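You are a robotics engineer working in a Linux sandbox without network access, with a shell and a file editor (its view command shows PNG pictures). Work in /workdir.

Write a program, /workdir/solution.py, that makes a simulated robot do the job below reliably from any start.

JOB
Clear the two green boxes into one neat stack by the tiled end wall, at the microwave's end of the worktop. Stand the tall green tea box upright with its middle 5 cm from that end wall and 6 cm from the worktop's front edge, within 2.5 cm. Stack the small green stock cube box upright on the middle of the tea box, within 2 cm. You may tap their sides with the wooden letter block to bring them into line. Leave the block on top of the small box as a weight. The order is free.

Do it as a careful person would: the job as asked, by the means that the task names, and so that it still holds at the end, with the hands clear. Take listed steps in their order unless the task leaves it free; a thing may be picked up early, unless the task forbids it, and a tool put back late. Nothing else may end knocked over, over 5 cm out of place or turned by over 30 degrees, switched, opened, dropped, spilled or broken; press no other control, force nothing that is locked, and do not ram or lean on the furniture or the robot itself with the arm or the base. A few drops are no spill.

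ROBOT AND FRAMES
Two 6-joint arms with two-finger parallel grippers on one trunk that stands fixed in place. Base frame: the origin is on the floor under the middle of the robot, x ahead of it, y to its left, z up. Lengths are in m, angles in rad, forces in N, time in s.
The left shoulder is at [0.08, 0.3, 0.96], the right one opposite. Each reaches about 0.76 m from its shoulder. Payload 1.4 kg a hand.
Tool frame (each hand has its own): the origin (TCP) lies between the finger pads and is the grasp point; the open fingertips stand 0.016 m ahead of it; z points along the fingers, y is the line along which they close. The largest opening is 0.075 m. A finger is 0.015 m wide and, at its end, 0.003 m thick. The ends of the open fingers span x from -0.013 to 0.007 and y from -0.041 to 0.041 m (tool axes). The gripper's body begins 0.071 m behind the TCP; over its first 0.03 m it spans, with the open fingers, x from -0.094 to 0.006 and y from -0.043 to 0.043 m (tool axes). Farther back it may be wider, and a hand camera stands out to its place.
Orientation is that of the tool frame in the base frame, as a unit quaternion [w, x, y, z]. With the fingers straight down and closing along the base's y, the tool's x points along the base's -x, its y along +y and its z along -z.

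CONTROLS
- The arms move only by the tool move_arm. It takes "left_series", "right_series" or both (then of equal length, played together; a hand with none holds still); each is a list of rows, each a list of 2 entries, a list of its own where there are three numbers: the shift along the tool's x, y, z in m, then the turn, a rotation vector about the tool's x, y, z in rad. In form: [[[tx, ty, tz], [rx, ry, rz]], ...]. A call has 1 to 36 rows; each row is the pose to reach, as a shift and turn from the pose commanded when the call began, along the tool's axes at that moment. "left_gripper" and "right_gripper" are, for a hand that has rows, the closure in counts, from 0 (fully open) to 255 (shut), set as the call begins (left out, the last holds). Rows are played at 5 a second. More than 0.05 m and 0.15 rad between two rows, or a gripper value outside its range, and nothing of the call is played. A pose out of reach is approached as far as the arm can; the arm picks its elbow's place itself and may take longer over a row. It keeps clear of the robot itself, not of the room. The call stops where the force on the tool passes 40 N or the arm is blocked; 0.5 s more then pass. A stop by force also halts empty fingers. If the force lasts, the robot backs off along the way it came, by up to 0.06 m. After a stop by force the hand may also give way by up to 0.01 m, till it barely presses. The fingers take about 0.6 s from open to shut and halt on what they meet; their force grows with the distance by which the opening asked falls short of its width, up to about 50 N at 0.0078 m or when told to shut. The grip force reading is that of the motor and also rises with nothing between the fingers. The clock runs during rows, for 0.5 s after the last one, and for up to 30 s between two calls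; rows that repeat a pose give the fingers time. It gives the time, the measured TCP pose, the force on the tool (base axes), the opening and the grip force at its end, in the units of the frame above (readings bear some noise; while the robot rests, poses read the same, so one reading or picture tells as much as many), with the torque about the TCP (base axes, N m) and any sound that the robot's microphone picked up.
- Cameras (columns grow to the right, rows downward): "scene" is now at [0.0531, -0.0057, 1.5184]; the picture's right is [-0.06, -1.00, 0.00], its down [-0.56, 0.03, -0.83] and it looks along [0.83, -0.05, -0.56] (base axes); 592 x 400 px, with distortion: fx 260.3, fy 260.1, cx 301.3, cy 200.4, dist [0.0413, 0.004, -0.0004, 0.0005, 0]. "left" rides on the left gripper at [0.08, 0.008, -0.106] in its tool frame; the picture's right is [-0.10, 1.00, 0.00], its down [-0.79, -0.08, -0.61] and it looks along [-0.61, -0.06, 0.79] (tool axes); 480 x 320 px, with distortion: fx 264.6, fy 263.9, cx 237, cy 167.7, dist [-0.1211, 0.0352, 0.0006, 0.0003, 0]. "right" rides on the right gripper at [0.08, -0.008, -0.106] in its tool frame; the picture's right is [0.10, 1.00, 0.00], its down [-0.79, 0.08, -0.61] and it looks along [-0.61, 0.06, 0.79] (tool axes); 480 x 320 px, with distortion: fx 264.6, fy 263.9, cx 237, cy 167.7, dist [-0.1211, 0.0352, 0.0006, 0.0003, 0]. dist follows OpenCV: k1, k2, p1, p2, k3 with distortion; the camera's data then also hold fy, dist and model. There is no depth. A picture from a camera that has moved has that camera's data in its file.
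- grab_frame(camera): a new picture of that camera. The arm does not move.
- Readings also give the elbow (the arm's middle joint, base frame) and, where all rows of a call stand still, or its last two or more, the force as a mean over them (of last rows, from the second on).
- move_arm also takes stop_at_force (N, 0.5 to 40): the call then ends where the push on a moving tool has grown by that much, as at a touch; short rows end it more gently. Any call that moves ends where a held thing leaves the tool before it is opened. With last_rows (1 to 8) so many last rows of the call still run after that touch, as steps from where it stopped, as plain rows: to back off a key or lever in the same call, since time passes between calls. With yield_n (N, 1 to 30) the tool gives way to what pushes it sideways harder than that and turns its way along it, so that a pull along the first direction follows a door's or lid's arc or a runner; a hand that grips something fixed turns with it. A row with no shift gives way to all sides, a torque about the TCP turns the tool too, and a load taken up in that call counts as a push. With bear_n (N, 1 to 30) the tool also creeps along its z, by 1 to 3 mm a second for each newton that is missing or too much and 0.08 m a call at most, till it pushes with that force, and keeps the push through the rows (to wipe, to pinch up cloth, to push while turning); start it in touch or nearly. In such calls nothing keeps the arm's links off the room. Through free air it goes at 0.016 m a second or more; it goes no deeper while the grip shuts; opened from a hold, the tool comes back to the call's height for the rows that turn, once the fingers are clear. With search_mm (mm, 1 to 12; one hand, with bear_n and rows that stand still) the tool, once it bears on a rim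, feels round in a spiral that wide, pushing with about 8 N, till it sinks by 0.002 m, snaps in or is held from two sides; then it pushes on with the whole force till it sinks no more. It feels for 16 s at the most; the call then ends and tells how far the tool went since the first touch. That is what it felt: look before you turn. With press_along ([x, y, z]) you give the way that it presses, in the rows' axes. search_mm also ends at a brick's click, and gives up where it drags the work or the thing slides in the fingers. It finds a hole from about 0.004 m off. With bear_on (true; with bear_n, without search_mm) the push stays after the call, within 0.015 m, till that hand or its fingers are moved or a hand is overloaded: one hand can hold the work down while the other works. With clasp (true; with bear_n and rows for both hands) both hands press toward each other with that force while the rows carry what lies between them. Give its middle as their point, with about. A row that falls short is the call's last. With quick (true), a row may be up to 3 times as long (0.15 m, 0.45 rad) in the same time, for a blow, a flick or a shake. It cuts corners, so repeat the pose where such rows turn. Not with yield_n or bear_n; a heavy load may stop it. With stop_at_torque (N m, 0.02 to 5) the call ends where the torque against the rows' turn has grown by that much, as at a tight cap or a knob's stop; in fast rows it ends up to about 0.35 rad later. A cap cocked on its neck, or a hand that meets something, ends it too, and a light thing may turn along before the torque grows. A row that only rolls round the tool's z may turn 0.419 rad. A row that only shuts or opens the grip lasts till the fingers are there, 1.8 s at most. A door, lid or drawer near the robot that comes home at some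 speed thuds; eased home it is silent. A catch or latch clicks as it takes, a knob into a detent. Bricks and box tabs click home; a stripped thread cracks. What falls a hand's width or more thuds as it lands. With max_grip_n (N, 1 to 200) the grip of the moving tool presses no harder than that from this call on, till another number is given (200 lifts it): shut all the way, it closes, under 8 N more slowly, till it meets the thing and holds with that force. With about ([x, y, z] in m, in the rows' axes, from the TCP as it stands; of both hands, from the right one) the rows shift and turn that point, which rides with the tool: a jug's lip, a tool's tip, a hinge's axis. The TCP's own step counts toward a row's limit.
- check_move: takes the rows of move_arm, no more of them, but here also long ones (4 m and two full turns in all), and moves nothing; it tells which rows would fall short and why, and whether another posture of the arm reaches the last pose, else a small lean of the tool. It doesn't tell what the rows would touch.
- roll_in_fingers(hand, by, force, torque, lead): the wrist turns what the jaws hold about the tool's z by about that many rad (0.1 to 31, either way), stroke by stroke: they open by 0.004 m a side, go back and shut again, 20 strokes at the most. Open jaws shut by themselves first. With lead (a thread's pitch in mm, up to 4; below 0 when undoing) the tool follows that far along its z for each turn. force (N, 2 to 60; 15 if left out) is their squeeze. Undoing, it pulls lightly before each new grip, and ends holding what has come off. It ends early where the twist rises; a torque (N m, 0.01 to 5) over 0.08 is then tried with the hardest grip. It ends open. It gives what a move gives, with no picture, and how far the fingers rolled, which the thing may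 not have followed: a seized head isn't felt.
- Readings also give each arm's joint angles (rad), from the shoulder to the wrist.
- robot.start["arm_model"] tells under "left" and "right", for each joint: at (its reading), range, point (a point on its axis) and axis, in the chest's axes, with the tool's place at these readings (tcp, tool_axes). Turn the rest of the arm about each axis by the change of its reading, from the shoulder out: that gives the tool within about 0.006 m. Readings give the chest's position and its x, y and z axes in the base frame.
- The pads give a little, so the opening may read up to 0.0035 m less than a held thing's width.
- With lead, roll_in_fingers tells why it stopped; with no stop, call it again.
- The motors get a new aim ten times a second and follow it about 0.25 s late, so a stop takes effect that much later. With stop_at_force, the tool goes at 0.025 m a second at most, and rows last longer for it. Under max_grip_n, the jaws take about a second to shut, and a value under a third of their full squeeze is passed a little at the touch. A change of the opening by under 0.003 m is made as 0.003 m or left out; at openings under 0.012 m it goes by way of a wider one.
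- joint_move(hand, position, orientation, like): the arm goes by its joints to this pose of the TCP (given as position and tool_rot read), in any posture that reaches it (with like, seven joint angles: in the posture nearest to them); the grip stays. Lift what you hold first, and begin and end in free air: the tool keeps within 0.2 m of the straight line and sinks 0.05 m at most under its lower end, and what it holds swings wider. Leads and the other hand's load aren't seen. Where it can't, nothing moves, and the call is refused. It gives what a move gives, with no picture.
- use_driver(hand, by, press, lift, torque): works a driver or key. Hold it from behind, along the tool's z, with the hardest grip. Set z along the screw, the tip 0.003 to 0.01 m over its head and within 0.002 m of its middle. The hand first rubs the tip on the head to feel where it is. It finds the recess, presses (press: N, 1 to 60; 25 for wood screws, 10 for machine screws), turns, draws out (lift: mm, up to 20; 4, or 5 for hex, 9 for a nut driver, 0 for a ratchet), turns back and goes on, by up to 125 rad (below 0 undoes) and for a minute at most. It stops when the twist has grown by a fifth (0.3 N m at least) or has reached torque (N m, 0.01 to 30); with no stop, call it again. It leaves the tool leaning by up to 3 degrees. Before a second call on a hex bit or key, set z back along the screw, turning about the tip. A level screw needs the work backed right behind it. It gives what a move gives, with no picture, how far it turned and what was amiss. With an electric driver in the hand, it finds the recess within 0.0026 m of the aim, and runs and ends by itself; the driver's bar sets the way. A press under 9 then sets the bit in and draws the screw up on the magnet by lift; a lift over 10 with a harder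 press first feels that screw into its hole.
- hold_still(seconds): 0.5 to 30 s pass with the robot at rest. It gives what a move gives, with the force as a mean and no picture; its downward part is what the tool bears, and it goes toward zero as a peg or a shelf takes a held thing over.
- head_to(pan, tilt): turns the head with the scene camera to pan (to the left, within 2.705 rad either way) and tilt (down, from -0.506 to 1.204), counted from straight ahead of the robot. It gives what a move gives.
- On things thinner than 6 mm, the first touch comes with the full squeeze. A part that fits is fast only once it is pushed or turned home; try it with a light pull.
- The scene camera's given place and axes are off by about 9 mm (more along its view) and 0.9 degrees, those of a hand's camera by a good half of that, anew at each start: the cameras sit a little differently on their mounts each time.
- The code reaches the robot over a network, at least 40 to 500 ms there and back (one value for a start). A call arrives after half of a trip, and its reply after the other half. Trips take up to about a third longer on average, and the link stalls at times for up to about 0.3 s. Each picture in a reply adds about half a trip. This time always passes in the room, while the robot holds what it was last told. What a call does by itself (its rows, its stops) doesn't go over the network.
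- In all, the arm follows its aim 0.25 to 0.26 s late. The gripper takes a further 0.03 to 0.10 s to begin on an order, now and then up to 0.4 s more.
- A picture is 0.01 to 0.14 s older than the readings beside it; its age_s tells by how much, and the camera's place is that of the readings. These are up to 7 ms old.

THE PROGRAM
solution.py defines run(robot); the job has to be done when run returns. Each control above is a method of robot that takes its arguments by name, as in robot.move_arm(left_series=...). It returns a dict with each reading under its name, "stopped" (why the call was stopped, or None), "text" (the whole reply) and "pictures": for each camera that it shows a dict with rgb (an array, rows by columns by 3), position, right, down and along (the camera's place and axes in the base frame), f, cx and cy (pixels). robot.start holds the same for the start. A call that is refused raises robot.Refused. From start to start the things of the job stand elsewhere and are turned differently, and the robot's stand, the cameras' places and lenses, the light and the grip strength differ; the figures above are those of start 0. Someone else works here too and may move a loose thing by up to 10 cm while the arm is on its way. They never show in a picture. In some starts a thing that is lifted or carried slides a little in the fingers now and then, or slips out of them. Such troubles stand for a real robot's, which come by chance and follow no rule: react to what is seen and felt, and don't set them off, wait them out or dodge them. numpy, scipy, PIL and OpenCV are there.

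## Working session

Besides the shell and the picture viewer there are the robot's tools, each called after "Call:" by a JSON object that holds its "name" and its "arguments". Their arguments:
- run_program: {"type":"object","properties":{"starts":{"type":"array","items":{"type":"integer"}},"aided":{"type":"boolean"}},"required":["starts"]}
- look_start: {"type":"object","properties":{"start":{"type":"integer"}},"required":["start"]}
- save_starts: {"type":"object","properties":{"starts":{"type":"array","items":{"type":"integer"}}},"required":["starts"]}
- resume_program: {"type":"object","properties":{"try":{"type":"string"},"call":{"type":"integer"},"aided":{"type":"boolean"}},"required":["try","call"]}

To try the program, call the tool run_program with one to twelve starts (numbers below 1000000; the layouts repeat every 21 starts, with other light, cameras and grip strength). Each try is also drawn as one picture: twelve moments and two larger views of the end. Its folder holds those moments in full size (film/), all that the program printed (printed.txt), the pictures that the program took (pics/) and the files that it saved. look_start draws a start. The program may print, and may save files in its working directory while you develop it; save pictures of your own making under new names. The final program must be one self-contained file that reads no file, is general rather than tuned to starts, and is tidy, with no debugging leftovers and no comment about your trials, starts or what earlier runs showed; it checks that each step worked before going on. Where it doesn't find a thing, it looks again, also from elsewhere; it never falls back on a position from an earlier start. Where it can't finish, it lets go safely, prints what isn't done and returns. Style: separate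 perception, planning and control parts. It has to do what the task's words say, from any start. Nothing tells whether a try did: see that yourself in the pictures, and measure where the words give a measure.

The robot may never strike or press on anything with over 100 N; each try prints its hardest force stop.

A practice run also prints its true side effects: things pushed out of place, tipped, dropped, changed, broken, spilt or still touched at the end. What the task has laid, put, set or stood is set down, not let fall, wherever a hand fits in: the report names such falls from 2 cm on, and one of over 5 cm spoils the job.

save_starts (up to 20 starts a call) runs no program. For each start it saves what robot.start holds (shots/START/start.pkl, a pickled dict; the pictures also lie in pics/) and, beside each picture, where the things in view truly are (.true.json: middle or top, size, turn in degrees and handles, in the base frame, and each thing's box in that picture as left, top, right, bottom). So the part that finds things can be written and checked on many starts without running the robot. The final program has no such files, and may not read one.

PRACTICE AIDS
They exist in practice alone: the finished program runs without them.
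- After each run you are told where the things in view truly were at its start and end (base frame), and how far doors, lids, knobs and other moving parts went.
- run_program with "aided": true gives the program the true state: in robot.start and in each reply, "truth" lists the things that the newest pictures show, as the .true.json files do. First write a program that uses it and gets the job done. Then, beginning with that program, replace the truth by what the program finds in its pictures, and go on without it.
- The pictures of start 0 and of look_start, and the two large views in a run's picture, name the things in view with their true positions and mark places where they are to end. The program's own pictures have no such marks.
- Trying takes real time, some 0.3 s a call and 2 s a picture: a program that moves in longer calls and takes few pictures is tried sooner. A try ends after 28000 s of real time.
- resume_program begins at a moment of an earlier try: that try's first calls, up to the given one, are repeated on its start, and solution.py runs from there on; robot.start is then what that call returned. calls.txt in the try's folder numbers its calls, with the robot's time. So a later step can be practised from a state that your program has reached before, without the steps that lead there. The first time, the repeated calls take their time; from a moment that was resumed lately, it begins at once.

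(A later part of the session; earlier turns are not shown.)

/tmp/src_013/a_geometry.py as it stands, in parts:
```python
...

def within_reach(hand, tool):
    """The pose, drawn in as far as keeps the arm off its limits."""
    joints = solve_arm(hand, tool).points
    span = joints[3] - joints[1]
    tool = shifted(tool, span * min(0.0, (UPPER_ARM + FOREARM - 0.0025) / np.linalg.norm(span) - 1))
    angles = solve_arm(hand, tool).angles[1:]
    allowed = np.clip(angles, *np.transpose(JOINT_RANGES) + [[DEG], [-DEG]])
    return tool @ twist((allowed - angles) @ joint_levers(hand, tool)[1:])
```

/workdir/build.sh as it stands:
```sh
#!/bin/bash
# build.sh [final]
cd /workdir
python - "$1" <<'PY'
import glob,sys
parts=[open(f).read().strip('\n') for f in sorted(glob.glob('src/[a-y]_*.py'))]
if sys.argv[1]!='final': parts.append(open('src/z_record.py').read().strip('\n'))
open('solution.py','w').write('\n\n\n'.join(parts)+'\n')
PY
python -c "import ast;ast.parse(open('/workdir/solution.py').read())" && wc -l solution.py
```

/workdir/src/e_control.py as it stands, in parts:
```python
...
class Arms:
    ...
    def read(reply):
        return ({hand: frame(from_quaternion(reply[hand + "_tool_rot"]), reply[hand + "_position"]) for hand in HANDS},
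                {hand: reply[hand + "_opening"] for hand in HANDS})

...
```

```bash
cd /workdir && head -125 runs/014_start40/trace.txt | cut -c1-190
```

```text
  1   2.5     move l [310 330 960] err [-2 1 1] [1 -0 0] lead [2 1 1] F [2 -1 1]
  2   4.9     move r [310 -330 960] err [4 -2 4] [-1 -1 -0] lead [-4 -0 -2] F [4 1 3]
  2   4.9  survey
  4   6.1   look#2 scene [] -> edge,wall | cor[28 8]
  4   6.1   find tea
  4   6.1   look#2 scene ['tea'] -> edge,tea,wall | cor[28 14] te[23 9 0] -1
  4   6.1   find stock
  4   6.1   look#2 scene ['stock'] -> edge,stock,tea,wall | cor[27 12] te[22 9 0] -1 st[23 12 -0] 0
  4   6.1   find block
  6   8.8   look#3 scene ['tea', 'stock'] -> edge,stock,tea,wall | cor[19 9] te[15 6 0] -1 st[15 9 -0] 0
  6   8.8   find block
  6   8.8   look#3 scene ['block'] -> block,edge,stock,tea,wall | cor[19 8] te[15 6 0] -1 st[15 9 -0] 0 bl[16 7 -0] -0
  6   8.8 TRANSFER stock right az0 p50 to [699 -282 940] m5 | te[632 55 975] y-86 t0 st[564 -350 940] y-180 t0 bl[595 -81 930] y51 t0
  7  10.8     grip r 75 ->75.1 0.1
  8  12.6     move r [461 -342 985] err [2 3 -1] [0 -0 1] lead [2 -1 3] F [-4 0 -1]
  9  12.6   look#4 right ['stock'] -> block,stock | cor[21 8] te[17 6 0] -1 st[8 23 -0] 4 bl[19 6 -0] -4
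  9  12.6 SETBACK the stock cube box has moved | te[632 55 975] y-86 t0 st[564 -350 940] y-180 t0 bl[595 -81 930] y51 t0
  9  12.6  withdraw
 10  14.9     move r [310 -330 960] err [3 -2 2] [-1 -1 -1] lead [-6 0 -3] F [4 0 2]
 10  14.9  survey
 12  16.3   look#5 scene ['tea', 'stock', 'block'] -> block,edge,stock,tea | cor[17 18] te[13 13 0] -1 st[11 20 0] 6 bl[15 14 -0] -3
 12  16.3 TRANSFER stock right az6 p50 to [697 -272 940] m5 | te[632 55 975] y-86 t0 st[564 -350 940] y-180 t0 bl[595 -81 930] y51 t0
 13  18.3     grip r 75 ->75.1 0.1
 14  19.9     move r [442 -343 1000] err [0 5 -0] [0 -0 0] lead [4 -3 3] F [-4 -0 -1]
 15  19.9   look#6 right ['stock'] -> block,stock | cor[17 20] te[13 14 0] -1 st[10 21 0] 6 bl[15 15 -0] -1
 16  21.5     move r [477 -338 981] err [0 3 -0] [0 -0 1] lead [5 -1 3] F [-4 -0 0]
 17  21.5   look#7 right ['stock'] -> stock | cor[19 21] te[15 15 0] -1 st[11 23 0] 6 bl[18 16 -1] -0
 18  22.9     move r [513 -334 960] err [0 1 0] [1 -0 0] lead [5 -1 2] F [-4 -0 -0]
 19  22.9   look#8 right ['stock'] -> block,stock | cor[21 22] te[17 16 0] -1 st[12 25 1] 6 bl[19 17 -1] -0
 20  24.2     move r [514 -332 961] err [1 2 -1] [-0 0 0] lead [1 -5 1] F [-4 2 -1]
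 21  24.2   look#9 right ['stock'] -> block,stock | cor[21 22] te[16 16 0] -1 st[12 25 1] 6 bl[19 17 -1] -0
 22  25.4     move r [513 -332 961] err [-0 -1 -1] [-0 0 -0] lead [2 -4 4] F [3 2 -0]
 23  25.4   look#10 right ['stock'] -> stock | cor[21 22] te[16 16 0] -1 st[12 25 1] 6 bl[19 17 -1] -0
 24  27.3     move r [537 -330 954] err [-0 -1 0] [-0 0 -0] lead [4 0 0] F [-4 0 -0]
 25  27.3   look#11 right ['stock'] -> stock | cor[21 22] te[17 16 0] -1 st[12 25 1] 6 bl[20 17 -1] -0
 26  29.1     move r [567 -326 947] err [2 1 2] [0 -0 0] lead [1 0 -3] F [-1 -1 -1]
 27  30.1     move r [567 -326 947] err [2 0 2] [0 -0 0] lead [-2 0 -6] F [-0 -0 1]
 28  30.1   look#12 right ['stock'] -> stock | cor[22 24] te[18 17 0] -1 st[13 26 1] 6 bl[21 18 -1] 0
 29  34.2     grip r 0 ->38.9 12.3
 30  35.7     move r [567 -331 963] err [-5 -4 -5] [-0 1 -0] lead [7 -0 15] F [-4 1 -3] stock [556 -359 942] y179 t0
 31  36.7     move r [567 -331 963] err [-0 -2 2] [-0 0 -0] lead [7 2 13] F [-2 1 -1] stock [561 -359 949] y179 t1
 32  36.7   look#13 right ['stock'] -> stock | cor[22 24] te[18 17 0] -1 st*[14 26 -0] 7 bl[21 18 -1] 0
 33  37.9     move r [567 -331 972] err [-1 -1 -5] [-0 1 -0] lead [2 3 12] F [4 -2 -1] stock [560 -358 951] y179 t2
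 34  40.1     move r [689 -272 972] err [-4 1 -4] [0 1 1] lead [5 0 2] F [-7 -1 -2] stock [677 -299 940] y174 t1
 35  40.1   look#14 right ['stock'] -> stock | cor[22 24] te[18 17 0] -1 st*[10 29 0] 7 bl[21 18 -1] 0
 35  40.1 SETBACK the stock cube box has slid in the fingers | te[632 55 975] y-86 t0 st[677 -299 940] y174 t1 bl[595 -81 930] y51 t0
 35  40.1  abandon
 36  42.0     grip r 0 ->39.1 7.9
 36  42.0  set_down
 37  43.0     move r [685 -270 964] err [0 1 4] [0 -0 -0] lead [0 1 -12] F [1 -0 2] stock [678 -299 940] y174 t0
 38  44.8     grip r 64 ->64.1 0.1
 39  47.1     move r [625 -270 981] err [-2 -2 1] [-0 -0 0] lead [2 3 5] F [4 0 2]
 40  48.6     move r [569 -272 985] err [1 3 4] [0 -1 1] lead [-1 0 2] F [5 -0 2]
 41  48.6   look#15 right ['stock'] -> stock | cor[23 20] te[18 14 0] -1 st[9 33 -0] 8 bl[21 15 -1] 0
 41  48.6  withdraw
 42  52.0     move r [500 -275 1021] err [1 0 4] [0 -1 -0] lead [-3 1 -1] F [4 0 1]
 43  54.2     move r [310 -330 960] err [3 -0 3] [-1 -0 -1] lead [-6 -1 -4] F [3 1 1]
 43  54.2  survey
 44  54.2   look#16 scene ['tea', 'block', 'stock'] -> block,edge,stock,tea | cor[22 21] te[18 15 0] -1 st[20 19 -0] 0 bl[20 16 -1] -0
 44  54.2 TRANSFER block right az51 p52 to [692 -149 930] m2 | te[632 55 975] y-86 t0 st[678 -299 940] y173 t0 bl[595 -81 930] y51 t0
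 45  56.4     grip r 75 ->75.1 0.1
 46  58.8     move r [519 -144 1003] err [-1 -2 2] [-0 -0 -1] lead [3 3 -3] F [-4 -2 -2]
 47  58.8   look#17 right ['block'] ->  | cor[22 21] te[18 15 0] -1 st[20 19 -0] 0 bl[20 16 -1] -0
 48  58.8   look#18 right ['block'] ->  | cor[22 21] te[18 15 0] -1 st[20 19 -0] 0 bl[20 16 -1] -0
 48  58.8 SETBACK the letter block is not where it was | te[632 55 975] y-86 t0 st[678 -299 940] y173 t0 bl[595 -81 930] y51 t0
 48  58.8  withdraw
 49  63.0     move r [472 -200 1035] err [0 -3 3] [-0 -1 -0] lead [-3 -0 -1] F [4 0 2]
 50  65.2     move r [310 -330 960] err [-1 -0 3] [0 -1 -0] lead [-2 1 -3] F [3 2 2]
 50  65.2  survey
 51  65.2   look#19 scene ['tea', 'block', 'stock'] -> block,edge,stock,tea | cor[22 21] te[17 15 0] -1 st[20 19 0] 0 bl[20 16 -1] -0
 51  65.2 TRANSFER block right az51 p52 to [692 -149 930] m2 | te[632 55 975] y-86 t0 st[678 -299 940] y173 t0 bl[595 -81 930] y51 t0
 52  67.2     grip r 75 ->75.1 0.0
 53  69.8     move r [549 -145 973] err [4 -2 -1] [-0 -0 -0] lead [-3 3 -0] F [-6 -2 -2]
 54  69.8   look#20 right ['block'] -> block,tea | cor[20 19] te[16 14 0] -1 st[19 18 -0] 0 bl[15 -1 -1] 5
 54  69.8 SETBACK the letter block has moved | te[632 55 975] y-86 t0 st[678 -299 940] y173 t0 bl[595 -81 930] y51 t0
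 54  69.8  withdraw
 55  73.5     move r [516 -220 1005] err [1 -1 3] [-1 -0 -0] lead [-4 -1 -0] F [4 0 1]
 56  75.7     move r [310 -330 960] err [-1 0 5] [0 -1 0] lead [-3 1 -5] F [2 -1 1]
 56  75.7  survey
 57  75.7   look#21 scene ['tea', 'block', 'stock'] -> block,edge,stock,tea | cor[22 18] te[16 12 0] -1 st[20 16 0] 0 bl[21 13 -1] 3
 57  75.7 TRANSFER block right az54 p52 to [692 -152 930] m2 | te[632 55 975] y-86 t0 st[678 -299 940] y173 t0 bl[595 -81 930] y51 t0
 58  77.7     grip r 75 ->75.1 0.0
 59  80.1     move r [540 -151 988] err [-0 -4 0] [-1 -0 -0] lead [2 5 -1] F [-8 -2 -2]
 60  80.1   look#22 right ['block'] -> block,tea | cor[23 17] te[17 12 0] -1 st[21 16 0] 0 bl[22 12 -1] 2
 61  81.7     move r [565 -130 967] err [1 3 4] [1 -1 1] lead [2 1 -2] F [-4 -0 -1]
 62  81.7   look#23 right ['block'] -> block,tea | cor[23 17] te[17 12 0] -1 st[21 16 0] 0 bl[22 12 -1] 2
 63  83.2     move r [588 -107 948] err [-3 1 3] [0 0 0] lead [4 2 -3] F [-4 -2 -1]
 64  83.2   look#24 right ['block'] -> block,tea | cor[23 18] te[17 12 0] -0 st[21 16 0] 0 bl[22 12 -1] 2
 65  84.5     move r [588 -107 948] err [1 2 -0] [0 0 0] lead [3 0 -2] F [-5 -1 -0]
 66  84.5   look#25 right ['block'] -> block,tea | cor[23 18] te[17 12 0] -0 st[21 16 0] 0 bl[22 12 -1] 2
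 67  86.2     move r [602 -88 942] err [-2 1 3] [0 -0 0] lead [3 2 -4] F [-5 -2 -1]
 68  86.2   look#26 right ['block'] -> block,tea | cor[23 18] te[17 12 0] -0 st[21 16 0] 0 bl[22 12 -1] 2
 69  88.1     move r [617 -69 934] err [-2 1 3] [0 0 0] lead [1 2 -6] F [-6 -2 -1]
 70  89.1     move r [617 -69 934] err [-1 2 -0] [0 0 1] lead [1 1 -4] F [-7 -2 -0]
 71  89.1   look#27 right ['block'] -> block | cor[23 17] te[17 12 0] -0 st[21 16 0] 0 bl[22 12 -1] 2
 72  93.2     grip r 0 ->39.7 15.4
 73  94.2     move r [617 -66 950] err [-3 -2 -12] [-1 1 -0] lead [4 3 17] F [-5 -2 -4] block [590 -81 934] y52 t1
 74  95.2     move r [617 -66 950] err [1 -1 -1] [-1 0 0] lead [3 3 17] F [1 0 -3] block [594 -80 944] y52 t1
 75  95.2   look#28 right ['block'] -> block,tea | cor[23 17] te[17 12 0] -0 st[21 16 0] 0 bl*[22 11 -1] 1
 76  99.7     move r [695 -153 951] err [-2 5 6] [1 -0 1] lead [1 -6 -8] F [-15 -3 -2] block [672 -150 930] y0 t1
 77 100.7     move r [695 -153 951] err [1 2 6] [1 -1 0] lead [1 -5 -10] F [-1 0 2] block [676 -153 930] y0 t0
 78 101.6     move r [695 -153 951] err [3 2 5] [1 -1 1] lead [-2 -6 -15] F [-6 -1 0] block [678 -153 930] y-1 t0
 79 102.6     move r [695 -153 951] err [2 2 5] [1 -1 1] lead [-6 -6 -19] F [4 1 3] block [678 -153 930] y-1 t0
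 80 102.6   look#29 right ['block'] -> block | cor[23 17] te[17 12 0] -0 st[21 16 0] 0 bl*[20 3 -2] 1
 80 102.6 SETBACK the letter block has slid in the fingers | te[632 55 975] y-86 t0 st[678 -299 940] y173 t0 bl[678 -153 930] y-1 t0
 80 102.6  abandon
 81 104.5     grip r 0 ->39.1 12.9
 81 104.5  set_down
 82 105.8     move r [698 -150 954] err [2 0 -3] [0 -0 0] lead [-2 -4 -0] F [12 3 4] block [682 -152 930] y-1 t1
 83 107.6     grip r 64 ->64.1 0.0
 84 109.8     move r [652 -151 961] err [-4 -1 -11] [-0 1 0] lead [4 3 18] F [-2 -2 -3]
 85 111.2     move r [595 -150 974] err [1 1 0] [0 -0 1] lead [-2 2 6] F [7 1 2]
 86 111.2   look#30 right ['block'] -> block,stock,tea | cor[21 14] te[16 10 0] -0 st[21 13 -0] 1 bl[21 9 0] -0
 86 111.2  withdraw
 87 114.7     move r [530 -146 1005] err [-2 2 1] [1 0 0] lead [-1 1 5] F [5 1 1]
 88 117.3     move r [310 -330 960] err [-1 -4 2] [-1 -1 -0] lead [-4 2 -1] F [2 1 2]
 88 117.3  survey
 89 117.3   look#31 scene ['tea', 'stock', 'block'] -> block,edge,stock,tea | cor[22 13] te[16 10 0] -0 st[22 12 -0] 1 bl[20 10 0] 2
 89 117.3 PUSH tea left to [651 20] yaw 124 | te[632 55 975] y-86 t0 st[678 -299 940] y173 t0 bl[682 -152 930] y-1 t0
 90 120.3     grip l 0 ->0.0 42.8
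 91 122.7     move l [538 203 1013] err [1 2 1] [0 -0 0] lead [3 -3 -0] F [-6 0 -0]
 92 122.7   look#32 left ['tea'] -> block,tea | cor[21 14] te[1 15 0] 3 st[20 12 -0] 1 bl[19 11 0] 2
 93 124.4     move l [571 174 968] err [-4 -3 0] [-0 0 -1] lead [6 -0 0] F [-5 1 -0]
 94 124.4   look#33 left ['tea'] -> block,stock,tea | cor[20 14] te[2 17 0] 2 st[20 12 -1] 1 bl[17 10 0] 1
 94 124.4 SETBACK the tea box has moved | te[632 55 975] y-86 t0 st[678 -299 940] y173 t0 bl[682 -152 930] y-1 t0
```

```bash
cd /workdir && python - <<'E'
import re
p='src/a_geometry.py'; s=open(p).read(); s=s.replace('\n\n\n\ndef within_reach','\n\n\ndef within_reach'); open(p,'w').write(s)
E
./build.sh; rm -rf /tmp/src_014; cp -r src /tmp/src_014; df -h /workdir | tail -1; du -sh runs
```

```text
1796 solution.py
/dev/vda        252G  4.7G   77G   6% /
3.2G	runs
```

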